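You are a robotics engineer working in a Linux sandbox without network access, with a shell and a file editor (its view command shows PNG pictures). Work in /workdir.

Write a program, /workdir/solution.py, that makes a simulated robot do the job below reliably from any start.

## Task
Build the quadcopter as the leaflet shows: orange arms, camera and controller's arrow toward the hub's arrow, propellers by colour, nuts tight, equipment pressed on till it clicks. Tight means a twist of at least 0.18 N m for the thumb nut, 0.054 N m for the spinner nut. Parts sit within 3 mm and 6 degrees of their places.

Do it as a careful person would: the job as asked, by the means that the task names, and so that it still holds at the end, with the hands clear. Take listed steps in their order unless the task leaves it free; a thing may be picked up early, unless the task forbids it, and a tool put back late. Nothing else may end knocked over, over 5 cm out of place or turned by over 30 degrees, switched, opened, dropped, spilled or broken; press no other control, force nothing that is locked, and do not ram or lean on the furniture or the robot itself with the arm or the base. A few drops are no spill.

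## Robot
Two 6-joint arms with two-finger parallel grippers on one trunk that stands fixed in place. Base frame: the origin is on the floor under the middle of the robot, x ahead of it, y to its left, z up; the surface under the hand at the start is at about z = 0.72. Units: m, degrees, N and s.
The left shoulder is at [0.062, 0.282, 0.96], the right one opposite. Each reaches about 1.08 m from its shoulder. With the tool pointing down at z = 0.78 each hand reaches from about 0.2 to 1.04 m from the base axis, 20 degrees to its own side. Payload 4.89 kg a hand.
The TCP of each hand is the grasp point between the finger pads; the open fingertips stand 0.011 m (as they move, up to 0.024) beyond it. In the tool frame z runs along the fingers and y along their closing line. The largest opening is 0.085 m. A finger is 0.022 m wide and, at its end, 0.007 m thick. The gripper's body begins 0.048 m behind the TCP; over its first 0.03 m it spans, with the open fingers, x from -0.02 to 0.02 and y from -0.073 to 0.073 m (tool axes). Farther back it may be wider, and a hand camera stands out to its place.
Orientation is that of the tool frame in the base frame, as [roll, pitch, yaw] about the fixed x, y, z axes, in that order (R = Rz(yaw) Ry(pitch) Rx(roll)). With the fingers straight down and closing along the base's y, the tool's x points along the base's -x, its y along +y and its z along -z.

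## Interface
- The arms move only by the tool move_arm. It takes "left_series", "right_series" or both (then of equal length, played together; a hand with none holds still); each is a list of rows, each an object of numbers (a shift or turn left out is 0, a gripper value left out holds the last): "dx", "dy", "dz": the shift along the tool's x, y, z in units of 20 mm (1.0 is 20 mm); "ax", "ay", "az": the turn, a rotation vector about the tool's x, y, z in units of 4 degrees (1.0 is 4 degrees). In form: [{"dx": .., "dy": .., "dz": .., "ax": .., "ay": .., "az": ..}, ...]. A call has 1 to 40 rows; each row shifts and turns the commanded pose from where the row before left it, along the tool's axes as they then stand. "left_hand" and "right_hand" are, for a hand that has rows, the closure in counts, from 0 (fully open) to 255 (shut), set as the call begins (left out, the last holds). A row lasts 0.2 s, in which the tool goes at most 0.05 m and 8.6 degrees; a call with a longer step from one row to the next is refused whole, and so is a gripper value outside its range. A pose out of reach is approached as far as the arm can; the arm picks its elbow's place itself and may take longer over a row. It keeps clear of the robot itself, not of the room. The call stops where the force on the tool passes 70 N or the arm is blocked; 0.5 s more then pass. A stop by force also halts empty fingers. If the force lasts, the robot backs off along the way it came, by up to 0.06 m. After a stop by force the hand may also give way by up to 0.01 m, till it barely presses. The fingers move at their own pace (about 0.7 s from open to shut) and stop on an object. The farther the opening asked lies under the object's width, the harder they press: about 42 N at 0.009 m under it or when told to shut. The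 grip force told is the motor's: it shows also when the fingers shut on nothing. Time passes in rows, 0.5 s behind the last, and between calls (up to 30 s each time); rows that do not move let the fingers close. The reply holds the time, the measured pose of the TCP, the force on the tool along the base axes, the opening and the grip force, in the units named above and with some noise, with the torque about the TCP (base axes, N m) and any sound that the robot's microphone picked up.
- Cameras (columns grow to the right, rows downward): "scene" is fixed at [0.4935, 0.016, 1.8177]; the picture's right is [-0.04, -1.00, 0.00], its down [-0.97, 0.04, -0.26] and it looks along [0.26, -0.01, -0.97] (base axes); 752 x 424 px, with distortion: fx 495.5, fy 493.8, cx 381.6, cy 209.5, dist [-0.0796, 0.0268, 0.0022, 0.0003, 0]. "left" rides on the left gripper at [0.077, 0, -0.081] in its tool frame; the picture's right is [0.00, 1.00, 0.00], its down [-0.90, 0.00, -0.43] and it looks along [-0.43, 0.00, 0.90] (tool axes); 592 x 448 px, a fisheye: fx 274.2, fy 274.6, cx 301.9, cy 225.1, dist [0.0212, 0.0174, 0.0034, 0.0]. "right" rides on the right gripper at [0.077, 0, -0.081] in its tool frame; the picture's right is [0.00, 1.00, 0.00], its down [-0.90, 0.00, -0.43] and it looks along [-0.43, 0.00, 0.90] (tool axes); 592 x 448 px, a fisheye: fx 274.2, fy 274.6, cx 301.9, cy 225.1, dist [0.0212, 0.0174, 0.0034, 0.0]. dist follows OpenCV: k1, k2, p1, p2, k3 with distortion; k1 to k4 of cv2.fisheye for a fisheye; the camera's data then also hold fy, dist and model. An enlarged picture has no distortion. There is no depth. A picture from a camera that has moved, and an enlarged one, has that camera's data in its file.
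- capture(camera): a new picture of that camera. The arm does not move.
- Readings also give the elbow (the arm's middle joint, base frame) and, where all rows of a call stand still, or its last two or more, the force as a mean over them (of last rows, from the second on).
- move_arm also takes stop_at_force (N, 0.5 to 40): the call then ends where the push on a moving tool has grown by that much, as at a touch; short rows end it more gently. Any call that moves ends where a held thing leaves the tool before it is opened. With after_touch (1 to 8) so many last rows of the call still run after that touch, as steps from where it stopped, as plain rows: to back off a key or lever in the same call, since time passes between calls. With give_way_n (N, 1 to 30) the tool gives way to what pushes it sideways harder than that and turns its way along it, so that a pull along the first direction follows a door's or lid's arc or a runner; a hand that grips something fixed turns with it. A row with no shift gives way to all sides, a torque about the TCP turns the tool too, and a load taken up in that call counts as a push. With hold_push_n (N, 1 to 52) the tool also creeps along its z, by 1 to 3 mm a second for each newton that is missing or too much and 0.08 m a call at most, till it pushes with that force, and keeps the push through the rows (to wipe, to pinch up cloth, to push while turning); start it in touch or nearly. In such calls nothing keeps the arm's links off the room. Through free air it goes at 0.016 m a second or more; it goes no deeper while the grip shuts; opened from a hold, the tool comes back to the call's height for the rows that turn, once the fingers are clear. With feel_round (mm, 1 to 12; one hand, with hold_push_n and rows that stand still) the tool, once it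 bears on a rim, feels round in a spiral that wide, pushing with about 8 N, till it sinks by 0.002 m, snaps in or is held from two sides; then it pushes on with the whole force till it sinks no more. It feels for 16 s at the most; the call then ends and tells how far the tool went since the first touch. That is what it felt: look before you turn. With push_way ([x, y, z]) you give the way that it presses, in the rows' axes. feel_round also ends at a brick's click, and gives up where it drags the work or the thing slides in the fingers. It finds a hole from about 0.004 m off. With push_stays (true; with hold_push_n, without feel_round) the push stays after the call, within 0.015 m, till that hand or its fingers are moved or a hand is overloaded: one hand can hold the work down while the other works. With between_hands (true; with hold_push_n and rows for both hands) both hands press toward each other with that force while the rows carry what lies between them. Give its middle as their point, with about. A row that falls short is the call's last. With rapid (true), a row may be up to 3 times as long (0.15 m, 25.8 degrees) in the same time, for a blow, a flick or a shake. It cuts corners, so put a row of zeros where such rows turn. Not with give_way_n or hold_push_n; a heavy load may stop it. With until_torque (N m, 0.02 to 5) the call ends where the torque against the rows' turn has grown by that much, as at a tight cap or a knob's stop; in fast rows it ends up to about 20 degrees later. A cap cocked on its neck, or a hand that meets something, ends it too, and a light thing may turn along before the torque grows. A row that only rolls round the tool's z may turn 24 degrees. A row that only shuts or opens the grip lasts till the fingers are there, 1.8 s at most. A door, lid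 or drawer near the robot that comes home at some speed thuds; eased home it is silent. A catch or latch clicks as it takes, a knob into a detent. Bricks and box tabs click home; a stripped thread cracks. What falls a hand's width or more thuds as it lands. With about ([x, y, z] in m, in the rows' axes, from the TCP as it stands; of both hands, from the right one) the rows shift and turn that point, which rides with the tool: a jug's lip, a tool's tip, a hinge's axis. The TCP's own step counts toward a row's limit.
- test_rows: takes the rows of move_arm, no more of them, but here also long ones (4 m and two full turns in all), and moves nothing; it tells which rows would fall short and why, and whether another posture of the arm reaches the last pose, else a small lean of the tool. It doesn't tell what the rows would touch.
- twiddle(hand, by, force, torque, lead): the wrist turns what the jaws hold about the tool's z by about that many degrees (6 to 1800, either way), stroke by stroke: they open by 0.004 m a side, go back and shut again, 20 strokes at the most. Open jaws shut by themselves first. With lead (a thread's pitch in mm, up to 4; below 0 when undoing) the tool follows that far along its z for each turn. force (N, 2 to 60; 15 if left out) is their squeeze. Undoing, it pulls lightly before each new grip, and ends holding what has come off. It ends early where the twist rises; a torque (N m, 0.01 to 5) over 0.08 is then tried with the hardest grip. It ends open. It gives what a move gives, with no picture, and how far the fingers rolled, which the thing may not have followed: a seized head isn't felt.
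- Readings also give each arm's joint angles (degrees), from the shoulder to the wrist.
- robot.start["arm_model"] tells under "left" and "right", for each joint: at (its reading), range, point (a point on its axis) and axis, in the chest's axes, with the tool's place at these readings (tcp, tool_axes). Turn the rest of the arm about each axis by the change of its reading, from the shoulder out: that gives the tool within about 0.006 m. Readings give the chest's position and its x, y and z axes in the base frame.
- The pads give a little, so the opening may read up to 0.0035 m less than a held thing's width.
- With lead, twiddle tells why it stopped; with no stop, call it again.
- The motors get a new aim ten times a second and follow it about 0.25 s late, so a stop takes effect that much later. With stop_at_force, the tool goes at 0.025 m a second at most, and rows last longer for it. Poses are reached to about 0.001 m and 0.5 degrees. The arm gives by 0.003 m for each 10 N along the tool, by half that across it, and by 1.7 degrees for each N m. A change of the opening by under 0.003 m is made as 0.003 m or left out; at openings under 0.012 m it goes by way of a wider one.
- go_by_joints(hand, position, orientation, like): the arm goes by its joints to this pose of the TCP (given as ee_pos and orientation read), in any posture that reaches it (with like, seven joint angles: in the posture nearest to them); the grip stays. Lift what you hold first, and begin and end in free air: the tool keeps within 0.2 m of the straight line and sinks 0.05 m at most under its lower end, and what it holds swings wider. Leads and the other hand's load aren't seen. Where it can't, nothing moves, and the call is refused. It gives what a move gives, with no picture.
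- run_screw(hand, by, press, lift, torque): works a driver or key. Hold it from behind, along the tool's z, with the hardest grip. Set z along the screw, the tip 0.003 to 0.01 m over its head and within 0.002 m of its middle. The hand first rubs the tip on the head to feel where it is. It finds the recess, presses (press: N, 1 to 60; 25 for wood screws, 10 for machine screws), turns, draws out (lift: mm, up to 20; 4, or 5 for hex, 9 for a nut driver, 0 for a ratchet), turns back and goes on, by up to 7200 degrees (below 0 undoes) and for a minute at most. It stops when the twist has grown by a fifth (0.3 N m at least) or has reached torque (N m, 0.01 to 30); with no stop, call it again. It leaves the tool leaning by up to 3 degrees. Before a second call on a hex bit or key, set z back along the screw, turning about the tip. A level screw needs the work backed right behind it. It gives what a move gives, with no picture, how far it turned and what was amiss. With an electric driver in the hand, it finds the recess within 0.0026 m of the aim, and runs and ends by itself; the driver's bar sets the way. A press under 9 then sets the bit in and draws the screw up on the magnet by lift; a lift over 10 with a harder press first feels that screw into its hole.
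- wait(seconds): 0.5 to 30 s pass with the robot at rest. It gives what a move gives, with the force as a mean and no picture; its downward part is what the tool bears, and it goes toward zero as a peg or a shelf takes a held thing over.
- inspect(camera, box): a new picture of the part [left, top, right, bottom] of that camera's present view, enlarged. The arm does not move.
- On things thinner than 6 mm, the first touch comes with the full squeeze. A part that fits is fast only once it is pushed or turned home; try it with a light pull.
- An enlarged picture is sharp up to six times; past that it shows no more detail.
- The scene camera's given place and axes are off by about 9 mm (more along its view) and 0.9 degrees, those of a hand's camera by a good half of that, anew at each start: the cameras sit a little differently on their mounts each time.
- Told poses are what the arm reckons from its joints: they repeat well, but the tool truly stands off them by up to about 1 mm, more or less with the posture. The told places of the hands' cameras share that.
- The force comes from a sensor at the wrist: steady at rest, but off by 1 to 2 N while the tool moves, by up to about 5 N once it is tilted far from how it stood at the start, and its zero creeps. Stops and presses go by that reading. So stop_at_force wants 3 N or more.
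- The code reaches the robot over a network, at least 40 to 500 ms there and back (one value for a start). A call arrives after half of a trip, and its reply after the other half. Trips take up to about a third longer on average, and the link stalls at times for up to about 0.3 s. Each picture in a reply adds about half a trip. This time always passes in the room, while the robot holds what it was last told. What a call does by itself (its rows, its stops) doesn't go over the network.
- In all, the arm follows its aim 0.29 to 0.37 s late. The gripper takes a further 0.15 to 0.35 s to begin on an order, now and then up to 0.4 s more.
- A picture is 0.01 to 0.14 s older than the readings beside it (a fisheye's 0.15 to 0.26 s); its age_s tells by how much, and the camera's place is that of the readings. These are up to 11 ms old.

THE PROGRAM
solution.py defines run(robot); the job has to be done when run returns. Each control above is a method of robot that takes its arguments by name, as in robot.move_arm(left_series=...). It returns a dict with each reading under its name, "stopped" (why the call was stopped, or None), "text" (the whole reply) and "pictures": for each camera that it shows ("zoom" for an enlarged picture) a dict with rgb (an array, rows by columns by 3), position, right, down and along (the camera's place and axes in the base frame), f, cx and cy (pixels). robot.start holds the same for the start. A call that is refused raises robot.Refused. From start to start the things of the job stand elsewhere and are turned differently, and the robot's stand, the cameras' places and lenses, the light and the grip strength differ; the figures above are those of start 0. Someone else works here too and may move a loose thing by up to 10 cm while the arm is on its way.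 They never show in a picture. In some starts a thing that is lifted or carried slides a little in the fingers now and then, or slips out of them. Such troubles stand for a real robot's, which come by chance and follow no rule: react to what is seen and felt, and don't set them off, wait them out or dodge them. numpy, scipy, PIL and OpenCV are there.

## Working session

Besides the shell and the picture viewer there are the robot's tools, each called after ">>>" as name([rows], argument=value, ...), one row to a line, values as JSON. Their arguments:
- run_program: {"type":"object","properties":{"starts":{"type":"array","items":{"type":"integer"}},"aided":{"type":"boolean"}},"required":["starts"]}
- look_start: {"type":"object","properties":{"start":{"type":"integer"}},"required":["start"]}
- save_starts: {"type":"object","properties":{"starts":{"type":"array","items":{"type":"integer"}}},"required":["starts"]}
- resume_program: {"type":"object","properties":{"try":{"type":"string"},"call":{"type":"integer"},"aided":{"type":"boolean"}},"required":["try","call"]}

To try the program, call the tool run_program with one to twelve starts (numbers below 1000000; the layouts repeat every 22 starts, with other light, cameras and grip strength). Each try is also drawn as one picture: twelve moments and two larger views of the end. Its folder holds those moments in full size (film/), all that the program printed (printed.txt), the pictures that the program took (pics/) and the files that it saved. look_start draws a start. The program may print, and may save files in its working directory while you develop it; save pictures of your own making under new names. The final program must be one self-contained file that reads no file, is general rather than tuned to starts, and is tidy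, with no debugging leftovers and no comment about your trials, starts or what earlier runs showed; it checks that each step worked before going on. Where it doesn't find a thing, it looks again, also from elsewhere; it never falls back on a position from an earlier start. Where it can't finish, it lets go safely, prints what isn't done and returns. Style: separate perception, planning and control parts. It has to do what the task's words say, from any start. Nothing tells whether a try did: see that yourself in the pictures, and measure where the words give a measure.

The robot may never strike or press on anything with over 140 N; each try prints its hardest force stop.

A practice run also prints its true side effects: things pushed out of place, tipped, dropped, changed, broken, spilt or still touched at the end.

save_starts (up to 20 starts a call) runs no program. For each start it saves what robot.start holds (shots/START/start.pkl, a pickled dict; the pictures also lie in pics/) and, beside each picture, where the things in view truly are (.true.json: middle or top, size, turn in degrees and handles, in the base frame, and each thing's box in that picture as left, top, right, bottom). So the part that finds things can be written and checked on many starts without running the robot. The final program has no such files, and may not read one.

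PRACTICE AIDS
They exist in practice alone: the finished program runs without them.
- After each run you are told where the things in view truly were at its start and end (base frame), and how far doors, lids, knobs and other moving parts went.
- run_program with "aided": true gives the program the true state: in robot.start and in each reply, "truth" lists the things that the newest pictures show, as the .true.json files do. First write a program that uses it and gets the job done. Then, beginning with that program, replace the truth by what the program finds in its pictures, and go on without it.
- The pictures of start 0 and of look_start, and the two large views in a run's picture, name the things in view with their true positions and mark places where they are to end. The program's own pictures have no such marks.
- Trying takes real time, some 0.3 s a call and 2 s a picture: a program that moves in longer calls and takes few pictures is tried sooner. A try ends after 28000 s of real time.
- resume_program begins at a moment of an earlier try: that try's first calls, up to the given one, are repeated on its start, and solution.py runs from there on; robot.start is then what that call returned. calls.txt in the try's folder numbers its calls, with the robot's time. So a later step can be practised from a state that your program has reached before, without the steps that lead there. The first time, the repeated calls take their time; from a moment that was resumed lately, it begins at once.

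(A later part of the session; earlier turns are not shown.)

>>> run_program(starts=[0,2,3,4,5], aided=true)

```text
start 0: the program ran to its end; ended at 1699 s after 710 calls; force stops 0; side effects: none; picture: runs/018_start0/film.png
truly, at the start (base frame, m): quadcopter hub middle [0.869, 0.019, 0.743], turned 16.0 degrees; motor arm middle [0.671, 0.03, 0.748], turned 26.0 degrees; motor arm middle [0.773, 0.333, 0.755], turned 179.0 degrees; motor arm middle [0.645, 0.163, 0.748], turned -59.0 degrees; motor arm middle [0.773, 0.393, 0.755], turned 179.0 degrees; top deck middle [0.988, 0.333, 0.74], turned -63.0 degrees; small propeller middle [0.661, -0.05, 0.725], turned 17.0 degrees; small propeller middle [0.677, -0.354, 0.725], turned -172.0 degrees; small propeller middle [0.725, -0.296, 0.725], turned 14.0 degrees; small propeller middle [0.777, -0.449, 0.725], turned 163.0 degrees; thumb nut middle [0.977, -0.026, 0.726], turned -40.0 degrees; flight controller middle [0.905, -0.121, 0.727], turned 93.0 degrees; small battery middle [0.695, -0.211, 0.731], turned -56.0 degrees; nose camera middle [0.983, -0.277, 0.731], turned 128.0 degrees; snap canopy middle [0.93, -0.202, 0.734], turned -93.0 degrees; compass mast middle [1.118, -0.336, 0.734], turned -178.0 degrees
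truly, at the end (base frame, m): quadcopter hub middle [0.588, -0.139, 0.743], turned -109.0 degrees; motor arm middle [0.518, -0.174, 0.755], turned -153.0 degrees; motor arm middle [0.551, -0.07, 0.755], turned 120.0 degrees; motor arm middle [0.657, -0.102, 0.755], turned 30.0 degrees; motor arm middle [0.624, -0.209, 0.755], turned -62.0 degrees; top deck middle [0.595, -0.142, 0.757], turned -108.0 degrees; small propeller middle [0.572, 0.343, 0.725], turned 4.0 degrees; small propeller middle [0.677, -0.354, 0.725], turned -172.0 degrees; small propeller middle [0.725, -0.296, 0.725], turned 14.0 degrees; small propeller middle [0.777, -0.449, 0.725], turned 163.0 degrees; small battery middle [0.638, -0.156, 0.764], turned -108.0 degrees; nose camera middle [0.506, -0.112, 0.764], turned -109.0 degrees; snap canopy middle [0.567, -0.137, 0.77], turned -108.0 degrees; compass mast middle [1.118, -0.336, 0.734], turned -178.0 degrees; spinner nut middle [0.937, -0.257, 0.731], turned -68.0 degrees; spinner nut middle [0.947, -0.325, 0.729], turned 158.0 degrees
Step 1: the battery is not where it was seen.
Step 1: the battery is not where it was seen.
Step 1: the hub slipped out of the fingers.
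Step 1: the hub slipped out of the fingers.
Step 2: the black arm slipped out of the fingers.
Step 5: the controller has slid in the fingers.
No click was heard from the canopy, though it was pressed hard.
Step 6: the right hand did not get where it should.
Step 6: there is no way to take the canopy.
Step 6: the leaflet or the build is not to be seen.
Step 6: the leaflet or the build is not to be seen.
Step 6: the leaflet or the build is not to be seen.
Step 6: the leaflet or the build is not to be seen.
Step 6: the leaflet or the build is not to be seen.
Step 6: the leaflet or the build is not to be seen.
Not done: canopy (step 6), mast (step 7), green propeller (step 8), green propeller (step 8), white propeller (step 8), white propeller (step 8), spinner nut (step 9), spinner nut (step 9), spinner nut (step 9), spinner nut (step 9).

start 2: the program ran to its end; ended at 1701 s after 752 calls; force stops 0; side effects: none; picture: runs/018_start2/film.png
truly, at the start (base frame, m): quadcopter hub middle [0.722, -0.039, 0.743], turned 109.0 degrees; motor arm middle [0.586, 0.169, 0.748], turned 35.0 degrees; motor arm middle [0.702, 0.303, 0.755], turned -178.0 degrees; motor arm middle [0.695, 0.201, 0.748], turned 85.0 degrees; motor arm middle [0.576, 0.344, 0.748], turned -113.0 degrees; top deck middle [0.865, 0.367, 0.738], turned 169.0 degrees; small propeller middle [0.572, -0.199, 0.725], turned 69.0 degrees; small propeller middle [0.727, -0.398, 0.725], turned 25.0 degrees; small propeller middle [0.632, -0.314, 0.725], turned 4.0 degrees; small propeller middle [0.838, -0.482, 0.725], turned -15.0 degrees; thumb nut middle [0.836, 0.036, 0.726], turned -176.0 degrees; flight controller middle [0.757, -0.178, 0.727], turned 98.0 degrees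; small battery middle [0.855, -0.047, 0.731], turned -146.0 degrees; nose camera middle [0.756, -0.25, 0.731], turned -70.0 degrees; snap canopy middle [1.037, -0.495, 0.734], turned -96.0 degrees; compass mast middle [0.751, 0.068, 0.734], turned -101.0 degrees
truly, at the end (base frame, m): quadcopter hub middle [0.576, -0.056, 0.743], turned -98.0 degrees; motor arm middle [0.514, -0.104, 0.755], turned -141.0 degrees; motor arm middle [0.526, 0.006, 0.755], turned 130.0 degrees; motor arm middle [0.637, -0.006, 0.755], turned 40.0 degrees; motor arm middle [0.624, -0.117, 0.755], turned -50.0 degrees; top deck middle [0.582, -0.056, 0.757], turned -98.0 degrees; small propeller middle [0.572, -0.199, 0.725], turned 69.0 degrees; small propeller middle [0.727, -0.398, 0.725], turned 25.0 degrees; small propeller middle [0.632, -0.314, 0.725], turned 4.0 degrees; small propeller middle [0.838, -0.482, 0.725], turned -15.0 degrees; small battery middle [0.627, -0.062, 0.764], turned -98.0 degrees; nose camera middle [0.49, -0.043, 0.764], turned -98.0 degrees; snap canopy middle [0.552, -0.052, 0.767], turned -98.0 degrees; compass mast middle [0.58, 0.17, 0.746], turned -50.0 degrees; spinner nut middle [0.86, -0.178, 0.729], turned 120.0 degrees; spinner nut middle [0.875, -0.3, 0.729], turned -127.0 degrees
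Step 1: the leaflet or the build is not to be seen.
Step 1: the fingers did not close on the hub as they should.
Step 1: the hub is not where it was seen.
Step 7: the build is not where it was.
Step 7: the build is not where it was.
Step 7: the build is not where it was.
Step 7: the build is not where it was.
Step 7: the build is not where it was.
Step 7: there is no way to put the mast on.
Step 7: the leaflet or the build is not to be seen.
Step 7: the leaflet or the build is not to be seen.
Not done: mast (step 7), green propeller (step 8), green propeller (step 8), white propeller (step 8), white propeller (step 8), spinner nut (step 9), spinner nut (step 9), spinner nut (step 9), spinner nut (step 9).

start 3: the program crashed; ended at 2011 s after 727 calls; force stops 1, the hardest at 76 N; side effects: quad controller is still touched; picture: runs/018_start3/film.png
truly, at the start (base frame, m): quadcopter hub middle [0.785, -0.181, 0.743], turned 85.0 degrees; motor arm middle [0.663, -0.134, 0.748], turned 104.0 degrees; motor arm middle [0.655, 0.149, 0.755], turned -157.0 degrees; motor arm middle [0.679, 0.094, 0.755], turned -157.0 degrees; motor arm middle [0.632, 0.204, 0.755], turned -157.0 degrees; top deck middle [0.876, 0.24, 0.736], turned 9.0 degrees; small propeller middle [0.673, -0.335, 0.725], turned 32.0 degrees; small propeller middle [0.698, -0.458, 0.725], turned 4.0 degrees; small propeller middle [0.691, -0.42, 0.725], turned 0.0 degrees; small propeller middle [0.643, -0.552, 0.725], turned 19.0 degrees; thumb nut middle [0.826, 0.021, 0.726], turned 6.0 degrees; flight controller middle [0.878, -0.365, 0.727], turned 72.0 degrees; small battery middle [0.865, -0.302, 0.731], turned -111.0 degrees; nose camera middle [0.953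, -0.471, 0.731], turned 173.0 degrees; snap canopy middle [0.884, -0.587, 0.734], turned -61.0 degrees; compass mast middle [0.814, -0.463, 0.734], turned 49.0 degrees
truly, at the end (base frame, m): quadcopter hub middle [0.475, -0.017, 0.743], turned 85.0 degrees; motor arm middle [0.533, 0.035, 0.755], turned 43.0 degrees; motor arm middle [0.527, -0.075, 0.755], turned -47.0 degrees; motor arm middle [0.416, -0.069, 0.755], turned -137.0 degrees; motor arm middle [0.422, 0.041, 0.755], turned 133.0 degrees; top deck middle [0.467, -0.016, 0.757], turned 85.0 degrees; small propeller middle [0.673, -0.335, 0.725], turned 32.0 degrees; small propeller middle [0.698, -0.458, 0.725], turned 4.0 degrees; small propeller middle [0.691, -0.42, 0.725], turned 0.0 degrees; small propeller middle [0.643, -0.552, 0.725], turned 19.0 degrees; thumb nut middle [0.475, -0.017, 0.759], turned -29.0 degrees; flight controller middle [0.721, -0.069, 0.787], turned -30.0 degrees; small battery middle [0.422, -0.012, 0.764], turned -95.0 degrees; nose camera middle [0.56, -0.024, 0.764], turned 85.0 degrees; snap canopy middle [0.884, -0.587, 0.734], turned -61.0 degrees; compass mast middle [0.814, -0.463, 0.734], turned 49.0 degrees
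Step 2: the orange arm does not go onto its seat.
Step 4: the fingers did not close on the thumb nut as they should.
Step 4: the thumb nut is not where it was seen.
Step 5: the battery slipped out of the fingers.
Step 5: the build is not where it was.
Step 5: the build is not where it was.
Step 5: the build is not where it was.
Step 5: there is no way to put the controller on.
Step 5: the build is not where it was.
Step 5: the leaflet or the build is not to be seen.
Step 5: the left hand did not get where it should.
Step 5: the left hand did not get where it should.
Traceback (most recent call last):
  File "solution.py", line 3, in run
    def run(robot): go(robot)
                    ~~^^^^^^^
  File "/workdir/dev/harness.py", line 108, in go
    else: core.run(Spy(robot))
          ~~~~~~~~^^^^^^^^^^^^
  File "/workdir/src/h_build.py", line 374, in run
    builder.let_go()
    ~~~~~~~~~~~~~~^^
  File "/workdir/src/h_build.py", line 351, in let_go
    self.put_away(hand)
    ~~~~~~~~~~~~~^^^^^^
  File "/workdir/src/h_build.py", line 209, in put_away
    self.set_down(hand, goals[costs.argmin()])
    ~~~~~~~~~~~~~^^^^^^^^^^^^^^^^^^^^^^^^^^^^^
  File "/workdir/src/h_build.py", line 163, in set_down
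    self.travel(hand, shift(0, 0, LIFT) @ goal @ inverse(hold.pose))
    ~~~~~~~~~~~^^^^^^^^^^^^^^^^^^^^^^^^^^^^^^^^^^^^^^^^^^^^^^^^^^^^^
  File "/workdir/src/h_build.py", line 30, in travel
    return hand.follow(np.concatenate(paths), opening)
           ~~~~~~~~~~~^^^^^^^^^^^^^^^^^^^^^^^^^^^^^^^^
  File "/workdir/src/g_hand.py", line 82, in follow
    self.move(*kept[1:], path[-1], opening=opening)
    ~~~~~~~~~^^^^^^^^^^^^^^^^^^^^^^^^^^^^^^^^^^^^^^
  File "/workdir/src/g_hand.py", line 72, in move
    raise Setback(f'the {self.side} hand did not get where it should', lost=bool(self.stopped))
core.Setback: the left hand did not get where it should

start 4: the program ran to its end; ended at 1170 s after 472 calls; force stops 0; side effects: none; picture: runs/018_start4/film.png
truly, at the start (base frame, m): quadcopter hub middle [0.755, -0.08, 0.743], turned -124.0 degrees; motor arm middle [0.651, 0.059, 0.748], turned 16.0 degrees; motor arm middle [0.701, 0.295, 0.755], turned 180.0 degrees; motor arm middle [0.661, 0.197, 0.748], turned -59.0 degrees; motor arm middle [0.701, 0.355, 0.755], turned 180.0 degrees; top deck middle [0.917, 0.378, 0.738], turned -34.0 degrees; small propeller middle [0.605, -0.214, 0.725], turned -19.0 degrees; small propeller middle [0.622, -0.364, 0.725], turned 7.0 degrees; small propeller middle [0.557, -0.297, 0.725], turned 157.0 degrees; small propeller middle [0.603, -0.476, 0.725], turned -4.0 degrees; thumb nut middle [0.813, 0.033, 0.726], turned -144.0 degrees; flight controller middle [0.784, -0.325, 0.727], turned -113.0 degrees; small battery middle [0.876, -0.525, 0.731], turned 98.0 degrees; nose camera middle [0.943, -0.368, 0.731], turned 17.0 degrees; snap canopy middle [0.994, -0.468, 0.734], turned 38.0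 degrees; compass mast middle [0.878, -0.039, 0.734], turned 69.0 degrees
truly, at the end (base frame, m): quadcopter hub middle [0.508, -0.017, 0.744], turned 22.0 degrees; motor arm middle [0.581, -0.046, 0.755], turned -20.0 degrees; motor arm middle [0.478, -0.09, 0.755], turned -111.0 degrees; motor arm middle [0.435, 0.012, 0.755], turned 160.0 degrees; motor arm middle [0.537, 0.056, 0.755], turned 70.0 degrees; top deck middle [0.505, -0.01, 0.757], turned 22.0 degrees; small propeller middle [0.605, -0.214, 0.725], turned -19.0 degrees; small propeller middle [0.622, -0.364, 0.725], turned 7.0 degrees; small propeller middle [0.557, -0.297, 0.725], turned 157.0 degrees; small propeller middle [0.603, -0.476, 0.725], turned -4.0 degrees; thumb nut middle [0.508, -0.017, 0.759], turned 176.0 degrees; flight controller middle [0.784, -0.325, 0.727], turned -113.0 degrees; small battery middle [0.876, -0.525, 0.731], turned 98.0 degrees; nose camera middle [0.54, -0.097, 0.764], turned 23.0 degrees; snap canopy middle [0.994, -0.468, 0.734], turned 38.0 degrees; compass mast middle [0.878, -0.039, 0.734], turned 69.0 degrees
Step 2: the orange arm does not go onto its seat.
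Step 2: the black arm does not go onto its seat.
Step 5: the camera is not where it was seen.
Step 5: the camera does not sit in its place.
Step 5: the camera is not where it was seen.
Step 5: no camera is to be seen.
Step 5: the camera is not where it was seen.
Step 5: the camera is not where it was seen.
Step 5: the leaflet or the build is not to be seen.
Step 5: the leaflet or the build is not to be seen.
Not done: camera (step 5), battery (step 5), controller (step 5), canopy (step 6), mast (step 7), green propeller (step 8), green propeller (step 8), white propeller (step 8), white propeller (step 8), spinner nut (step 9), spinner nut (step 9), spinner nut (step 9), spinner nut (step 9).

start 5: the program ran to its end; ended at 1337 s after 552 calls; force stops 0; side effects: none; picture: runs/018_start5/film.png
truly, at the start (base frame, m): quadcopter hub middle [0.745, 0.022, 0.743], turned 122.0 degrees; motor arm middle [0.642, 0.146, 0.748], turned 174.0 degrees; motor arm middle [0.7, 0.326, 0.748], turned 4.0 degrees; motor arm middle [0.667, 0.258, 0.748], turned -3.0 degrees; motor arm middle [0.537, 0.338, 0.748], turned -89.0 degrees; top deck middle [0.921, 0.352, 0.74], turned 169.0 degrees; small propeller middle [0.812, -0.141, 0.725], turned -97.0 degrees; small propeller middle [0.817, -0.241, 0.725], turned 10.0 degrees; small propeller middle [0.57, -0.284, 0.725], turned -64.0 degrees; small propeller middle [0.726, -0.291, 0.725], turned 2.0 degrees; thumb nut middle [0.858, 0.052, 0.726], turned -88.0 degrees; flight controller middle [0.899, -0.011, 0.727], turned 139.0 degrees; small battery middle [0.98, -0.371, 0.731], turned -81.0 degrees; nose camera middle [1.014, -0.3, 0.731], turned -111.0 degrees; snap canopy middle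 [0.803, -0.442, 0.734], turned 101.0 degrees; compass mast middle [0.89, 0.163, 0.734], turned 71.0 degrees
truly, at the end (base frame, m): quadcopter hub middle [0.612, -0.044, 0.743], turned -141.0 degrees; motor arm middle [0.534, -0.038, 0.755], turned 177.0 degrees; motor arm middle [0.618, 0.034, 0.755], turned 87.0 degrees; motor arm middle [0.691, -0.049, 0.755], turned -3.0 degrees; motor arm middle [0.606, -0.122, 0.755], turned -93.0 degrees; top deck middle [0.616, -0.049, 0.757], turned -140.0 degrees; small propeller middle [0.812, -0.141, 0.725], turned -97.0 degrees; small propeller middle [0.817, -0.241, 0.725], turned 10.0 degrees; small propeller middle [0.57, -0.284, 0.725], turned -64.0 degrees; small propeller middle [0.726, -0.291, 0.725], turned 2.0 degrees; small battery middle [0.645, -0.084, 0.764], turned -141.0 degrees; nose camera middle [0.557, 0.023, 0.764], turned -140.0 degrees; snap canopy middle [0.597, -0.026, 0.767], turned 40.0 degrees; compass mast middle [0.89, 0.163, 0.734], turned 71.0 degrees; spinner nut middle [0.887, -0.078, 0.729], turned 25.0 degrees; spinner nut middle [0.917, -0.156, 0.729], turned 12.0 degrees
Step 1: the fingers did not close on the hub as they should.
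Step 1: the hub is not where it was seen.
Step 6: the canopy does not sit in its place.
Step 6: the canopy is not where it was seen.
Step 6: no canopy is to be seen.
Step 6: the canopy is not where it was seen.
Step 6: no canopy is to be seen.
Step 6: no canopy is to be seen.
Step 6: the leaflet or the build is not to be seen.
Step 6: the leaflet or the build is not to be seen.
Not done: canopy (step 6), mast (step 7), green propeller (step 8), green propeller (step 8), white propeller (step 8), white propeller (step 8), spinner nut (step 9), spinner nut (step 9), spinner nut (step 9), spinner nut (step 9).
```

```bash
cd /workdir; grep -n "SETBACK\|DONE\|STOPPED\|stock" runs/018_start0/log.txt | cut -c1-130; sed -n 1,62p runs/018_start0/log.txt | cut -c1-150
```

```text
1:  25   32    stock True missing [] cpu12
4:  46  114    stock True missing [] cpu14
16:  70  198 SETBACK the battery is not where it was seen False
19:  74  205 SETBACK the battery is not where it was seen True
20:  97  241    stock True missing [] cpu11
26: 107  281    STOPPED move_arm stopped in row 6 (left hand): the held thing left the tool; the commanded pose is now the measure
27: 107  281 SETBACK the hub slipped out of the fingers True
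28: 130  313    stock True missing [] cpu12
35: 141  356    STOPPED move_arm stopped in row 10 (left hand): the held thing left the tool; the commanded pose is now the measur
36: 141  356 SETBACK the hub slipped out of the fingers True
37: 164  390    stock True missing [] cpu15
47: 186  462 DONE 0 h0
61: 207  514 DONE 1 h0 a0
68: 220  554    STOPPED move_arm stopped in row 17 (left hand): the held thing left the tool; the commanded pose is now the measur
69: 220  554 SETBACK the black arm slipped out of the fingers True
71: 243  587    stock True missing [] cpu10
85: 263  638 DONE 2 h0 a0 a0
99: 284  684 DONE 3 h0 a0 a0 a0
113: 305  734 DONE 4 h0 a0 a0 a0 a1
127: 325  783 DONE 5 h0 a0 a0 a0 a1 d1
149: 366 1039    STOPPED twiddle the twist at the wrist rose to the torque asked for
153: 369 1044 DONE 6 h-4 a-3 a-1 a-1 a-2 d-3
178: 425 1172 DONE 7 h-4 a-3 a-1 a-1 a-1 d-3
195: 459 1237 DONE 8 h-4 a-3 a0 a0 a-1 d-3
204: 471 1272 SETBACK the controller has slid in the fingers False
228: 518 1361 DONE 9 h-4 a-3 a0 a0 a-1 d-3
244: 574 1459 SETBACK the right hand did not get where it should False
247: 578 1467 SETBACK there is no way to take the canopy True
249: 601 1503    stock False missing [] cpu9
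250: 601 1503 SETBACK the leaflet or the build is not to be seen True
252: 623 1540    stock False missing [] cpu14
253: 623 1540 SETBACK the leaflet or the build is not to be seen True
255: 645 1581    stock False missing [] cpu9
256: 645 1581 SETBACK the leaflet or the build is not to be seen True
258: 667 1616    stock False missing [] cpu10
259: 667 1616 SETBACK the leaflet or the build is not to be seen True
261: 689 1654    stock False missing [] cpu18
262: 689 1654 SETBACK the leaflet or the build is not to be seen True
264: 711 1699    stock False missing [] cpu9
265: 711 1699 SETBACK the leaflet or the build is not to be seen True
  25   32    stock True missing [] cpu12
  35   73    mount 5 [-1.1 -1.2 -2.3] [0.3 0.1 -0.0] q0.65 tr [0.5 0.3 1.0] y-0 t0/0
  46  114    mount 5 [1.3 -3.9 -11.7] [0.2 0.4 0.1] q0.68 tr [0.3 -0.4 0.8] y-0 t0/0
  46  114    stock True missing [] cpu14
  46  114 STEP 0 hub cpu 34
  50  144    identify white propeller #3 q0.76 at [661.5 -50.7 720.0] moved [0.1 -0.1 0.1] tr [0.5 -0.7 0.5] y-0 t0/0 cpu1
  50  144   TAKE white propeller left [0.0 0.0 1.4] lean 0/0 skew 0 open 31 to [570.0 340.0 720.0] t0
  53  156    take whitepropeller #4 q0.76 [0.3 0.7 0.0] [0.0 -0.0 -0.0] tr [0.9 0.0 0.5] y-0 t0/0
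  56  162    shut 14.8 F [0.4 0.1 0.5]
  57  164    missed [0.2 0.0 -0.1]
  59  169    sight_held whitepropeller #5 q0.18 [2.6 -2.8 0.0] [0.0 -0.1 -0.2] tr [-2.2 -2.1 -0.8] y-4 t0/0
  61  174    lower from [-0.3 0.2 15.0] to [-0.2 -0.0 -1.0] touch F [0.3 -0.4 0.8]
  68  189    identify battery #6 q0.31 at [695.2 -211.3 720.0] moved [0.4 0.3 -0.1] tr [-54.8 30.7 -0.1] y-7 t0/0 cpu1
  68  189   TAKE battery right [0.0 0.0 4.0] lean 0/0 skew 0 open 46 to [540.0 100.0 720.0] t0
  70  198    take battery #7 q0.00 [3.3 -3.3 0.0] [-0.0 -0.0 -3.0] tr [-51.5 27.4 -0.1] y-10 t0/0
  70  198 SETBACK the battery is not where it was seen False
  70  198 STEP 0 hub cpu 45
  74  205    identify battery #8 q0.03 at [707.4 -223.8 720.0] moved [12.2 -12.6 0.0] tr [-42.6 18.2 -0.1] y-86 t0/0 cpu2
  74  205 SETBACK the battery is not where it was seen True
  97  241    stock True missing [] cpu11
  97  241 STEP 0 hub cpu 58
 101  262    identify hub #10 q0.59 at [869.2 19.1 720.0] moved [0.4 1.2 0.1] tr [0.2 0.1 0.5] y-0 t0/0 cpu2
 101  262   TAKE hub left [0.0 0.0 30.0] lean 0/0 skew 0 open 22 to [590.0 -140.0 720.0] t0
 103  273    take hub #11 q0.67 [0.3 0.3 0.0] [0.0 -0.0 0.0] tr [0.5 0.4 0.5] y-0 t0/0
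 106  280    shut 5.2 F [-0.3 0.4 0.3]
 107  281    STOPPED move_arm stopped in row 6 (left hand): the held thing left the tool; the commanded pose is now the measured one
 107  281 SETBACK the hub slipped out of the fingers True
 130  313    stock True missing [] cpu12
 130  313 STEP 0 hub cpu 73
 134  335    identify hub #13 q0.64 at [868.8 19.3 720.0] moved [0.8 1.1 0.1] tr [-0.2 0.3 0.5] y-0 t0/0 cpu1
 134  335   TAKE hub left [0.0 0.0 30.0] lean 0/0 skew 0 open 22 to [590.0 -140.0 720.0] t0
 136  346    take hub #14 q0.64 [0.5 0.4 0.0] [0.0 -0.0 0.0] tr [0.4 0.7 0.5] y-0 t0/0
 139  352    shut 5.2 F [0.4 0.1 0.4]
 140  354    missed [-0.4 0.0 0.2]
 141  356    STOPPED move_arm stopped in row 10 (left hand): the held thing left the tool; the commanded pose is now the measured one
 141  356 SETBACK the hub slipped out of the fingers True
 164  390    stock True missing [] cpu15
 164  390 STEP 0 hub cpu 91
 168  415    identify hub #16 q0.70 at [814.3 -13.7 720.0] moved [0.4 0.6 0.0] tr [0.3 -0.7 0.5] y-0 t0/0 cpu1
 168  415   TAKE hub left [0.0 0.0 30.0] lean 0/0 skew 0 open 22 to [590.0 -140.0 720.0] t0
 171  427    take hub #17 q0.64 [0.3 0.6 0.0] [0.0 -0.0 0.0] tr [0.6 -0.1 0.5] y-0 t0/0
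 174  434    shut 5.6 F [-0.1 0.3 0.5]
 175  435    missed [0.5 0.0 0.3]
 177  441    sight_held hub #18 q0.66 [0.1 0.1 -0.3] [0.0 0.1 -0.3] tr [1.2 -0.1 0.2] y-0 t0/0
 179  445    lower from [-0.1 0.1 15.4] to [-0.2 0.0 0.3] touch F [0.1 0.7 0.8]
 186  462    identify hub #19 q0.69 at [589.6 -140.3 720.0] moved [-0.4 -0.3 0.0] tr [0.6 -0.3 0.5] y0 t0/0 cpu1
 186  462 DONE 0 h0
 186  462 STEP 1 orange arm cpu 95
 190  471    identify orange arm #20 q0.73 at [632.1 10.5 703.4] moved [0.5 0.4 -0.6] tr [-0.1 -0.6 -0.4] y0 t11/11 cpu2
 190  471   TAKE orange arm left [62.0 0.0 14.0] lean 11/0 skew 0 open 34 to [565.4 -154.4 720.0] t0
 193  484    take orangearm #21 q0.69 [0.4 0.5 0.0] [-0.0 -0.0 0.0] tr [0.3 -0.1 -0.3] y0 t11/11
 196  490    shut 18.0 F [0.4 -0.1 0.2]
 197  492    missed [-0.6 0.0 0.4]
 199  500    sight_held orangearm #22 q0.73 [0.3 0.1 -0.1] [0.0 -0.7 0.2] tr [1.0 -0.4 0.1] y0 t1/0
 199  500    sight_anchors hub #23 q0.66 [0.0 -0.1 0.3] [0.0 0.0 -0.0] tr [0.6 -0.4 0.8] y0 t0/0
 201  503    sight_held orangearm #24 q0.75 [0.0 0.1 -0.2] [-0.0 0.3 -0.0] tr [0.7 -0.1 -0.2] y0 t1/1
 201  503    sight_anchors hub #25 q0.70 [0.1 0.0 -0.2] [-0.0 0.0 0.0] tr [0.7 -0.4 0.6] y0 t0/0
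 203  507    lower from [-0.1 -0.2 13.2] to [0.5 0.1 0.5] touch F [0.1 0.4 0.4]
 207  514    sight_anchors hub #26 q0.67 [-0.1 -0.1 0.2] [-0.0 0.0 -0.0] tr [0.7 -0.5 0.7] y0 t0/0
 207  514    confirm orangearm #27 q0.74 [0.5 -0.3 0.2] [-0.0 -0.1 0.1] tr [1.2 -0.1 1.0] y0 t0/0
 207  514 DONE 1 h0 a0
 207  514 STEP 2 black arm cpu 98
```

```bash
cd /workdir; cat src/c_view.py
```

```text
# ======================================================================================
# Perception: pictures, edges and pose fitting
# ======================================================================================

def to_lab(rgb):
    """Lightness and colour, weighted so that shadows count for less than a change of colour."""
    return cv2.cvtColor(np.asarray(rgb, np.float32) / 255, cv2.COLOR_RGB2Lab) * np.float32([1, 1.6, 1.6])


LAB = to_lab([list(COLOURS.values())])[0]


def sample(image, pixels):
    flat = np.float32(pixels).reshape(-1, 2)
    padded = np.zeros((-(-len(flat) // 1024) * 1024, 2), np.float32)
    padded[:len(flat)] = flat
    found = cv2.remap(image, padded.reshape(-1, 1024, 2), None, cv2.INTER_LINEAR, borderMode=cv2.BORDER_REPLICATE)
    return found.reshape((-1,) + image.shape[2:])[:len(flat)].reshape(pixels.shape[:-1] + image.shape[2:])


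class View:
    """A picture with its lens and its camera's pose (axes: right, down, along)."""

    def __init__(self, picture, tool, mount, blockers=()):
        self.rgb = np.asarray(picture['rgb'])
        self.tool, self.camera, self.blockers = tool, tool @ mount, list(blockers)
        self.f = np.array([picture['f'], picture.get('fy', picture['f'])])
        self.centre = np.array([picture['cx'], picture['cy']])
        self.fisheye = np.asarray(picture['dist']) if picture.get('model') == 'fisheye' else None
        self.size, self.gradients = np.array(self.rgb.shape[1::-1]), {}

    def lab(self):
        return cv2.GaussianBlur(to_lab(self.rgb), (0, 0), 0.7)

    def slopes(self, blur):
        """The picture's gradients after blurring by some pixels, scaled so that a step keeps its strength."""
        blur = max(round(blur), 1.6)
        if blur not in self.gradients:
            soft = cv2.GaussianBlur(self.lab, (0, 0), blur)
            self.gradients[blur] = [cv2.Sobel(soft, -1, 1 - k, k) * (blur / 12.8) for k in (0, 1)]
        return self.gradients[blur]

    @property
    def origin(self):
        return self.camera[:3, 3]

    @property
    def grid(self):
        return np.mgrid[:self.size[0], :self.size[1]].T

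    def bend(self, angle):
        return angle * np.polyval(np.r_[self.fisheye[::-1], 1.0], angle ** 2)

    def project(self, points):
        P = carry(inverse(self.camera), points)
        if self.fisheye is None:
            return P[..., :2] / np.maximum(P[..., 2:], 1e-4) * self.f + self.centre
        r = np.maximum(np.linalg.norm(P[..., :2], axis=-1, keepdims=True), 1e-9)
        return P[..., :2] / r * self.bend(np.arctan2(r, P[..., 2:])) * self.f + self.centre

    def rays(self, pixels):
        m = (np.asarray(pixels, float) - self.centre) / self.f
        if self.fisheye is None:
            local = unit(np.concatenate([m, np.ones_like(m[..., :1])], -1))
        else:
            angles = np.linspace(0, 1.6, 400)
            a = np.interp(np.linalg.norm(m, axis=-1, keepdims=True), self.bend(angles), angles)
            local = np.concatenate([unit(m) * np.sin(a), np.cos(a)], -1)
        return local @ self.camera[:3, :3].T

    def on_level(self, pixels, z):
        rays = self.rays(pixels)
        return self.origin + rays * (z - self.origin[2]) / np.minimum(rays[..., 2:], -1e-3)

    def inside(self, pixels, margin=3):
        ok = ((pixels >= margin) & (pixels <= self.size - 1 - margin)).all(-1)
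        if self.fisheye is not None:
            ok &= np.linalg.norm((pixels - self.centre) / self.f, axis=-1) < 1.08
        return ok

    def pixel_size(self, point):
        """The length that one pixel covers at a point."""
        way = np.asarray(point) - self.origin
        across = unit(np.cross(way, self.camera[:3, 0])) * MM
        return MM / length(self.project(point + across) - self.project(point))


class Outline:
    """Points on the edges of a placed shape that a view shows, and the picture's edges near them."""

    def __init__(self, view, shape, T, others=(), spacing=4.0):
        self.view = view
        eye = carry(inverse(T), view.origin)
        a, b = shape.points[shape.ends[:, 0]], shape.points[shape.ends[:, 1]]
        facing = (shape.sides * (eye - a)[:, None]).sum(2) > 0
        edges = np.nonzero((facing[:, 0] != facing[:, 1]) | (facing[:, 0] & shape.sharp))[0]
        spans = np.linalg.norm(view.project(carry(T, a[edges])) - view.project(carry(T, b[edges])), axis=1)
        run = np.r_[0, np.cumsum(np.minimum(spans, 900))]
        marks = np.arange(spacing / 2, run[-1], spacing)
        k = np.searchsorted(run, marks) - 1
        edge, share = edges[k], ((marks - run[k]) / (run[k + 1] - run[k]))[:, None]
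        local = a[edge] * (1 - share) + b[edge] * share
        shown = view.inside(view.project(carry(T, local)), 5)
        edge, share, local = edge[shown], share[shown], local[shown]

        points = carry(T, local)
        sight = points - view.origin
        depth = np.linalg.norm(sight, axis=1)
        along = unit(b[edge] - a[edge]) @ T[:3, :3].T
        pixel = view.pixel_size(carry(T, shape.middle))
        aside = unit(np.cross(along, sight)) * pixel * 1.2
        bodies = [(shape, T)] + list(others) + view.blockers
        far, colour, normal, owner = (np.stack(np.split(m, 2)) for m in cast(
            bodies, view.origin, unit(np.vstack([sight - aside, sight + aside]))))
        far = np.minimum(far, 9.0)
        near = 7 * pixel + np.where(shape.sharp[edge], 0.3, 2.5) * MM
        own = ((owner == 0) & (abs(far - depth) < near)).any(0)
        free = far.min(0) > depth - near
        painted = colour[0] != colour[1]
        folded = ((normal[0] * normal[1]).sum(1) < 0.8) | (abs(far[0] - far[1]) > 12 * pixel + MM)
        keep = own & free & (painted | folded)

        self.edge, self.share, self.local = edge[keep], share[keep], local[keep]
        self.pixels = view.project(points[keep])
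        tangent = unit(view.project(points[keep] + along[keep] * 1e-4) - self.pixels)
        self.normal = tangent[:, ::-1] * [1, -1]
        self.normal *= np.sign(((view.project(points[keep] + aside[keep]) - self.pixels) * self.normal).sum(1))[:, None]
        self.colours, self.owners = colour[:, keep], owner[:, keep]
        self.weight = np.where(painted[keep], 1.0, 0.4)
        change = LAB[self.colours[1]] - LAB[self.colours[0]]
        self.change = unit(change)
        self.sure = np.clip(np.linalg.norm(change, axis=1) / 40, 0, 1) * (self.colours != COLOUR['steel']).all(0)
        self.found = self.strength = None

    def __len__(self):
        return len(self.local)

    def response(self, reach, step=1.0):
        """How much the picture looks like each edge, at offsets across it."""
        offsets = np.arange(-reach - 2 * step, reach + 2.5 * step, step)
        line = self.pixels[:, None] + self.normal[:, None] * offsets[None, :, None]
        tangent = (self.normal[:, ::-1] * [1, -1])[:, None]
        profile = sum(sample(self.view.lab, line + k * tangent) for k in (-1.2, 0, 1.2)) / 3
        slope = (profile[:, 2:] - profile[:, :-2]) / (2 * step)
        size = np.linalg.norm(slope, axis=2)
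        agree = (slope * self.change[:, None]).sum(2) / (size + 1e-6)
        return offsets[1:-1], size * (1 - 0.45 * self.sure[:, None] * (1 - agree)) * self.view.inside(line[:, 1:-1], 1)

    def search(self, reach):
        """Keeps the three best edges of the picture across each point."""
        offsets, r = self.response(max(reach, 2), 0.5 if reach <= 4 else 1.0)
        left, mid, right = r[:, :-2], r[:, 1:-1], r[:, 2:]
        peaks = np.where((mid > left) & (mid >= right) & (mid > 1.2), mid, 0)
        best = np.argsort(-peaks, axis=1)[:, :3]
        l, m, r = (np.take_along_axis(v, best, 1) for v in (left, mid, right))
        fine = np.clip(0.5 * (l - r) / np.minimum(l - 2 * m + r, -1e-6), -0.5, 0.5)
        self.found = offsets[1:-1][best] + fine * (offsets[1] - offsets[0])
        peak = np.take_along_axis(peaks, best, 1)
        self.strength = peak / (peak + 4) * np.sqrt(peak / (peak[:, :1] + 1e-6))

    def across(self, T, camera=None):
        """How far each point lies across its edge from where it was sampled."""
        points = carry(T if camera is None else self.view.camera @ inverse(camera) @ T, self.local)
        return ((self.view.project(points) - self.pixels) * self.normal).sum(1)

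    def match(self, at, spread):
        """The miss of each point to its likeliest picture edge, and a weight for it."""
        miss = at[:, None] - self.found
        weight = self.strength / (1 + (miss / spread) ** 2) ** 2
        best = weight.argmax(1)[:, None]
        return np.take_along_axis(miss, best, 1)[:, 0], np.take_along_axis(weight, best, 1)[:, 0] * self.weight


def settle(outlines, place, slack, spread, start, rounds=5):
    """Robust least squares for the unknowns x; place(x, k) gives outline k's pose and camera.

    slack is each unknown's spread about zero.  Gives x and its covariance.
    """
    x, n = np.array(start, float), len(slack)
    slopes = [np.stack([(o.across(*place(x + 1e-5 * e, k)) - o.across(*place(x, k))) / 1e-5 for e in np.eye(n)], 1)
              for k, o in enumerate(outlines)]
    for r in range(rounds):
        H, g = np.diag(1 / np.square(slack)), x / np.square(slack)
        for k, (o, J) in enumerate(zip(outlines, slopes)):
            miss, weight = o.match(o.across(*place(x, k)), spread * (1.6 - 0.9 * r / (rounds - 1)))
            weight = weight / (4 * max(spread, 1.0) ** 2)
            H, g = H + J.T @ (J * weight[:, None]), g + J.T @ (weight * miss)
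        x = x - np.linalg.solve(H, g)
    return x, np.linalg.inv(H)


def hunt(views, shape, T, poses, others=(), blur=0.0):
    """The pose, of many near T, at which the shape's outline lies best on the pictures' edges, and its score."""
    total, count = np.zeros(len(poses)), 8.0
    for view in views:
        pixel = view.pixel_size(carry(T, shape.middle))
        outline = Outline(view, shape, T, others, max(7.0, blur / pixel))
        if len(outline):
            pixels = view.project(outline.local @ poses[:, :3, :3].transpose(0, 2, 1) + poses[:, None, :3, 3])
            slope = sum(sample(g, pixels) * outline.normal[:, k, None] for k, g in enumerate(view.slopes(blur / pixel)))
            size = np.linalg.norm(slope, axis=2)
            size *= 1 - 0.45 * outline.sure * (1 - (slope * outline.change).sum(2) / (size + 1e-6))
            total += (size / (size + 3) * outline.weight * view.inside(pixels, 0)).sum(1)
            count += outline.weight.sum()
    return poses[total.argmax()], total.max() / count


def refine(views, shape, T, slack, others=(), reaches=(10, 5, 3), frame=np.eye(4)):
    """Fits a pose to the pictures' edges.  slack: its spread along and about the frame's axes (m, degrees)."""
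    pivot = pose(frame[:3, :3], carry(T, shape.middle))
    back, x = inverse(pivot) @ T, np.zeros(6)
    for reach in reaches:
        outlines = [Outline(view, shape, pivot @ nudge(x) @ back, others) for view in views]
        outlines = [outline for outline in outlines if len(outline)]
        for outline in outlines:
            outline.search(reach)
        x, _ = settle(outlines, lambda x, k: (pivot @ nudge(x) @ back, None),
                      np.r_[slack[:3], np.radians(slack[3:])], reach / 2.5, x)
    return pivot @ nudge(x) @ back


def agreement(views, shape, T, others=(), spread=1.2):
    """The share of the shape's outline that lies on the pictures' edges."""
    hits, total = 0.0, 0.0
    for view in views:
        outline = Outline(view, shape, T, others)
        if len(outline):
            outline.search(3)
            hits, total = hits + outline.match(np.zeros(len(outline)), spread)[1].sum(), total + outline.weight.sum()
    return hits / (total + 3)


def shifted(T, reach, count, frame=np.eye(4), yaws=(0,), centre=None):
    """Poses on a grid round T, across the frame's z, turned about it as well."""
    grid, centre = np.linspace(-reach, reach, count), T[:3, 3] if centre is None else centre
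    moves = np.array([shift(frame[:3, :3] @ [x, y, 0]) for x in grid for y in grid])
    return np.concatenate([moves @ about(centre, turn(frame[:3, 2], yaw)) @ T for yaw in yaws])


def track(views, shape, T, slack, others, reach, yaw=0.0, frame=np.eye(4)):
    """Follows a shape from about T to where the pictures show it.  Gives its pose and their agreement."""
    poses = shifted(T, reach, 13, frame, np.linspace(-yaw, yaw, 5) if yaw else (0,), carry(T, shape.middle))
    T = refine(views, shape, hunt(views, shape, T, poses, others, reach / 12)[0], slack, others, frame=frame)
    return T, agreement(views, shape, T, others, 2.0)


def fit_mount(views, shape, T):
    """Finds where a hand's camera truly sits, from pictures of a level shape taken from several sides.

    Gives the camera's pose on the hand, the shape's pose, and how well the two explain the pictures.
    """
    sightings = []
    for view in views:
        tries = [shift(view.camera[:3, 2] * depth * MM) @ T for depth in (-14, 0, 14)]
        tries = [hunt([view], shape, P, shifted(P, 16 * MM, 23, view.camera, (-4, 0, 4)))[0] for P in tries]
        tries = [refine([view], shape, P, (8 * MM,) * 3 + (1, 1, 3)) for P in tries]
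        sightings.append(inverse(view.camera) @ max(tries, key=lambda P: agreement([view], shape, P)))
    slack = np.r_[[10 * MM] * 3, np.radians([1, 1, 1]), 30 * MM, 30 * MM, 0.7 * MM, np.radians([0.15, 0.15, 10])]

    def misses(x):
        gaps = [inverse(T @ nudge(x[6:])) @ view.tool @ CAMERA_MOUNT @ nudge(x[:6]) @ seen
                for view, seen in zip(views, sightings)]
        return np.r_[np.ravel([np.r_[gap[:3, 3] / MM, rotation_vector(gap) * 2] for gap in gaps]), x / slack]

    x = least_squares(misses, np.zeros(12), x_scale=slack, loss='soft_l1').x
    for reach in (6, 3):
        for view in views:
            view.camera = view.tool @ CAMERA_MOUNT @ nudge(x[:6])
        outlines = [Outline(view, shape, T @ nudge(x[6:])) for view in views]
        for outline in outlines:
            outline.search(reach)
        x, _ = settle(outlines, lambda x, k: (T @ nudge(x[6:]), views[k].tool @ CAMERA_MOUNT @ nudge(x[:6])),
                      slack, reach / 2.5, x)
    return CAMERA_MOUNT @ nudge(x[:6]), T @ nudge(x[6:]), agreement(views, shape, T @ nudge(x[6:]), spread=2.0)
```

```bash
cd /workdir; sed -n 149,248p runs/018_start0/log.txt | grep -v "missed\|shut" | cut -c1-150
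```

```text
 366 1039    STOPPED twiddle the twist at the wrist rose to the torque asked for
 366 1039    twiddle (720, 1.0, 0.23) 8.0 [-0.2 0.4 0.0] F [-1.1 -0.2 0.1]
 369 1044    sight_anchors topdeck #73 q0.72 [-1.2 -0.5 0.1] [0.0 0.0 -3.8] tr [0.6 0.3 0.2] y-0 t0/0
 369 1044    confirm thumbnut #74 q0.67 [0.2 0.2 -0.1] [-0.0 -0.1 3.1] tr [0.2 -0.2 0.6] y0 t0/0
 369 1044 DONE 6 h-4 a-3 a-1 a-1 a-2 d-3
 369 1044 STEP 7 camera cpu 136
 373 1053    identify spinner nut #75 q0.38 at [937.3 -257.9 720.0] moved [-0.0 0.2 0.0] tr - cpu1
 377 1060    identify spinner nut #76 q0.39 at [951.1 -315.7 729.0] moved [-2.2 -3.4 0.0] tr - cpu1
 381 1068    identify camera #77 q0.54 at [979.2 -281.3 720.0] moved [1.0 0.9 -0.0] tr [0.4 -0.9 -0.1] y0 t0/0 cpu5
 381 1068   TAKE camera right [4.5 -0.0 5.0] lean 15/15 skew 0 open 38 to [645.2 68.6 720.0] t0
 383 1082    take camera #78 q0.68 [0.1 0.4 0.0] [0.0 -0.0 0.1] tr [0.5 -0.5 -0.1] y0 t0/0
 389 1096    sight_held camera #79 q0.49 [-0.5 0.0 -0.3] [-0.2 -0.1 -0.1] tr [-0.3 0.5 0.4] y-1 t0/0
 391 1101    lower from [-0.4 -0.5 15.8] to [-0.1 0.7 0.1] touch F [-0.7 0.4 1.0]
 399 1124    identify camera #80 q0.54 at [645.7 70.0 720.0] moved [0.5 1.4 0.0] tr [0.5 0.4 -0.1] y-1 t0/0 cpu4
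 399 1124   TAKE camera left [0.0 0.0 6.0] lean 0/0 skew 0 open 38 to [512.0 -115.0 753.5] t0
 401 1134    take camera #81 q0.50 [0.5 -0.2 0.0] [-0.0 -0.0 0.1] tr [1.0 0.2 -0.1] y-1 t0/0
 407 1146    sight_held camera #82 q0.58 [-0.2 0.2 0.0] [-0.0 -0.5 0.1] tr [0.9 -0.4 -0.1] y0 t0/0
 407 1146    sight_anchors topdeck #83 q0.66 [-0.1 0.0 0.3] [-0.0 -0.0 0.0] tr [0.5 0.4 0.5] y-0 t0/0
 409 1148    sight_held camera #84 q0.50 [-0.0 0.0 -0.1] [0.0 -0.2 0.1] tr [1.0 -0.3 0.2] y-0 t0/0
 409 1148    sight_anchors topdeck #85 q0.50 [0.1 -0.0 0.2] [-0.0 -0.0 -0.1] tr [0.5 0.3 0.7] y-0 t0/0
 411 1152    lower from [-0.0 -0.0 7.6] to [0.4 -0.4 0.5] touch F [0.1 0.2 1.7]
 420 1164     move_arm ['heard: snap']
 421 1165    press 26 True sank 1.1 F [1.6 1.1 5.3]
 425 1172    sight_anchors topdeck #86 q0.67 [0.2 0.0 0.0] [0.0 0.0 0.4] tr [0.8 0.4 0.7] y0 t0/0
 425 1172    confirm camera #87 q0.63 [0.0 0.0 0.3] [-0.0 -0.1 -0.4] tr [1.0 0.2 1.1] y-0 t0/0
 425 1172 DONE 7 h-4 a-3 a-1 a-1 a-1 d-3
 425 1172 STEP 8 battery cpu 149
 430 1186    identify white propeller #88 q0.72 at [725.4 -296.7 720.0] moved [0.8 0.2 0.1] tr [0.4 -0.7 0.5] y-1 t0/0 cpu1
 434 1195    identify battery #89 q0.66 at [750.7 -242.3 720.0] moved [0.6 0.1 -0.1] tr [0.7 -0.3 -0.1] y-0 t0/0 cpu1
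 434 1195   TAKE battery right [0.0 0.0 6.0] lean 0/0 skew 0 open 46 to [639.0 -156.7 753.8] t0
 436 1200    take battery #90 q0.63 [-0.1 0.4 0.0] [0.0 -0.0 -0.0] tr [0.6 0.1 -0.1] y-0 t0/0
 442 1213    sight_held battery #91 q0.74 [-0.3 -0.0 -0.0] [0.1 -0.5 -0.1] tr [0.5 -0.5 0.5] y-1 t1/1
 442 1213    sight_anchors topdeck #92 q0.76 [-0.2 -0.1 -0.4] [0.0 0.0 -0.0] tr [0.6 0.3 0.3] y-0 t0/0
 444 1216    sight_held battery #93 q0.68 [0.0 0.0 -0.0] [0.1 -0.0 0.1] tr [0.3 0.1 0.7] y-1 t0/1
 444 1216    sight_anchors topdeck #94 q0.71 [-0.0 0.2 -0.1] [0.0 0.0 -0.1] tr [0.6 0.5 0.2] y-0 t0/0
 446 1219    lower from [-0.4 -0.3 7.4] to [0.1 0.1 1.2] touch F [-0.9 0.1 0.7]
 454 1229     move_arm ['heard: snap']
 455 1230    press 26 True sank 1.3 F [-2.9 -0.2 4.9]
 459 1237    sight_anchors topdeck #95 q0.71 [-0.1 0.5 -0.1] [0.0 -0.0 0.3] tr [0.5 0.0 0.1] y0 t0/0
 459 1237    confirm battery #96 q0.73 [-0.2 0.0 0.4] [-0.0 -0.1 -0.2] tr [0.7 0.1 0.4] y-0 t0/0
 459 1237 DONE 8 h-4 a-3 a0 a0 a-1 d-3
 459 1237 STEP 9 controller cpu 154
 463 1246    identify controller #97 q0.65 at [905.4 -121.0 720.0] moved [0.2 0.5 -0.0] tr [0.4 -0.0 0.4] y0 t0/0 cpu3
 463 1246   TAKE controller right [0.0 0.0 4.5] lean 0/0 skew 0 open 44 to [546.9 -126.3 753.3] t0
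 465 1256    take controller #98 q0.62 [0.5 0.2 0.0] [0.0 -0.0 -0.1] tr [0.9 0.1 0.4] y0 t0/0
 471 1272    sight_held controller #99 q0.44 [2.4 -0.2 0.1] [-0.1 1.0 -0.2] tr [2.5 -0.8 3.0] y0 t1/1
 471 1272    sight_anchors topdeck #100 q0.76 [-0.2 -0.3 -0.0] [-0.0 -0.0 0.1] tr [0.3 -0.2 0.1] y0 t0/0
 471 1272 SETBACK the controller has slid in the fingers False
 473 1277    sight_held controller #101 q0.35 [-0.1 0.0 0.1] [-0.2 -0.0 -0.2] tr [2.0 0.2 3.2] y0 t0/1
 475 1281    lower from [0.0 0.0 14.1] to [-0.8 0.2 3.2] touch F [-1.3 0.1 0.4]
 477 1285 STEP 9 controller cpu 159
 483 1304    identify controller #102 q0.64 at [517.6 81.1 720.0] moved [-2.4 1.1 0.0] tr [0.6 0.1 0.4] y-0 t0/0 cpu3
 483 1304   TAKE controller left [0.0 0.0 4.5] lean 0/0 skew 0 open 44 to [546.8 -126.7 753.3] t0
 485 1312    take controller #103 q0.60 [0.8 -0.3 0.0] [-0.0 -0.0 0.1] tr [1.3 -0.3 0.4] y-0 t0/0
 491 1324    sight_held controller #104 q0.60 [0.7 0.2 -0.0] [-0.1 0.1 0.2] tr [1.1 0.0 -0.1] y-0 t0/0
 491 1324    sight_anchors topdeck #105 q0.67 [0.3 0.3 0.4] [-0.0 -0.0 0.0] tr [0.7 0.0 0.5] y0 t0/0
 493 1327    sight_held controller #106 q0.53 [-0.2 0.0 0.1] [0.1 -0.3 0.0] tr [1.3 -0.1 -0.4] y0 t0/0
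 493 1327    sight_anchors topdeck #107 q0.59 [-0.2 0.0 -0.1] [-0.0 -0.0 0.0] tr [0.4 0.0 0.3] y0 t0/0
 495 1330    lower from [-0.6 -0.4 7.9] to [-0.3 -0.2 2.6] touch F [0.5 0.4 0.3]
 498 1333    sight_held controller #108 q0.53 [-0.1 -0.0 0.1] [0.0 -0.1 0.0] tr [1.8 0.2 0.6] y-0 t0/0
 498 1333    sight_anchors topdeck #109 q0.58 [-0.4 -0.2 -0.1] [0.0 0.0 0.1] tr [1.0 -0.2 0.2] y0 t0/0
 500 1336    lower from [0.2 0.1 7.8] to [0.9 0.3 2.5] touch F [0.4 0.8 0.4]
 503 1339    sight_held controller #110 q0.53 [-0.1 0.0 0.1] [-0.1 -0.2 0.0] tr [1.1 -0.1 0.4] y-0 t0/1
 503 1339    sight_anchors topdeck #111 q0.35 [-0.7 0.5 -0.0] [-0.0 0.0 -0.2] tr [0.3 0.3 0.2] y0 t0/0
 505 1343    lower from [-0.3 0.1 6.1] to [0.2 -0.3 1.0] touch F [0.4 0.8 1.9]
 513 1353     move_arm ['heard: snap']
 514 1354    press 26 True sank 1.4 F [0.0 1.2 5.6]
 518 1361    sight_anchors topdeck #112 q0.30 [1.0 -0.6 -0.1] [0.0 0.0 0.2] tr [1.3 -0.4 0.1] y1 t0/0
 518 1361    confirm controller #113 q0.62 [0.2 0.4 0.0] [-0.0 -0.0 -1.1] tr [1.4 0.3 0.8] y-0 t0/0
 518 1361 DONE 9 h-4 a-3 a0 a0 a-1 d-3
 518 1361 STEP 10 canopy cpu 164
 523 1376    identify canopy #114 q0.63 at [930.7 -202.0 720.0] moved [0.9 0.5 -0.0] tr [0.7 -0.0 0.0] y-0 t0/0 cpu1
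 523 1376   TAKE canopy right [0.0 0.0 5.0] lean 0/0 skew 0 open 60 to [566.4 -133.4 753.3] t0
 525 1384    take canopy #115 q0.63 [0.0 0.1 -0.0] [0.0 0.0 0.0] tr [0.7 0.1 -0.0] y-0 t0/0
 531 1397    sight_held canopy #116 q0.58 [-0.3 -0.1 0.3] [0.1 0.4 -0.0] tr [0.4 -0.6 0.3] y-1 t0/0
 531 1397    sight_anchors topdeck #117 q0.66 [-1.4 -1.6 -0.0] [-0.0 0.0 -0.1] tr [-0.1 -1.9 0.2] y1 t0/0
 533 1400    sight_held canopy #118 q0.57 [-0.1 0.1 0.2] [-0.2 -0.0 0.1] tr [0.6 -0.8 -0.7] y-1 t0/0
 533 1400    sight_anchors topdeck #119 q0.62 [3.6 -1.5 0.0] [0.0 0.0 -1.2] tr [3.6 -3.4 0.2] y0 t0/0
 535 1405    lower from [-0.4 0.4 19.2] to [-0.7 -0.2 1.6] touch F [-0.7 0.5 0.5]
 547 1420    press 26 False sank 0.1 F [-1.7 1.9 5.1]
 551 1428    lower from [-0.3 -0.1 9.7] to [-0.5 0.1 3.8] touch F [-0.9 0.4 0.8]
 573 1457    press 45 False sank 0.2 F [-1.2 1.4 12.4]
 574 1459 SETBACK the right hand did not get where it should False
 574 1459 STEP 10 canopy cpu 167
 578 1467    identify canopy #120 q0.30 at [567.4 -136.9 720.0] moved [1.3 0.2 -34.4] tr [0.4 0.1 -36.0] y-0 t0/4 cpu2
 578 1467 SETBACK there is no way to take the canopy True
 601 1503    find_build build #121 q0.13 [6.8 -1.8 -0.0] [0.0 0.0 5.4] 
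```

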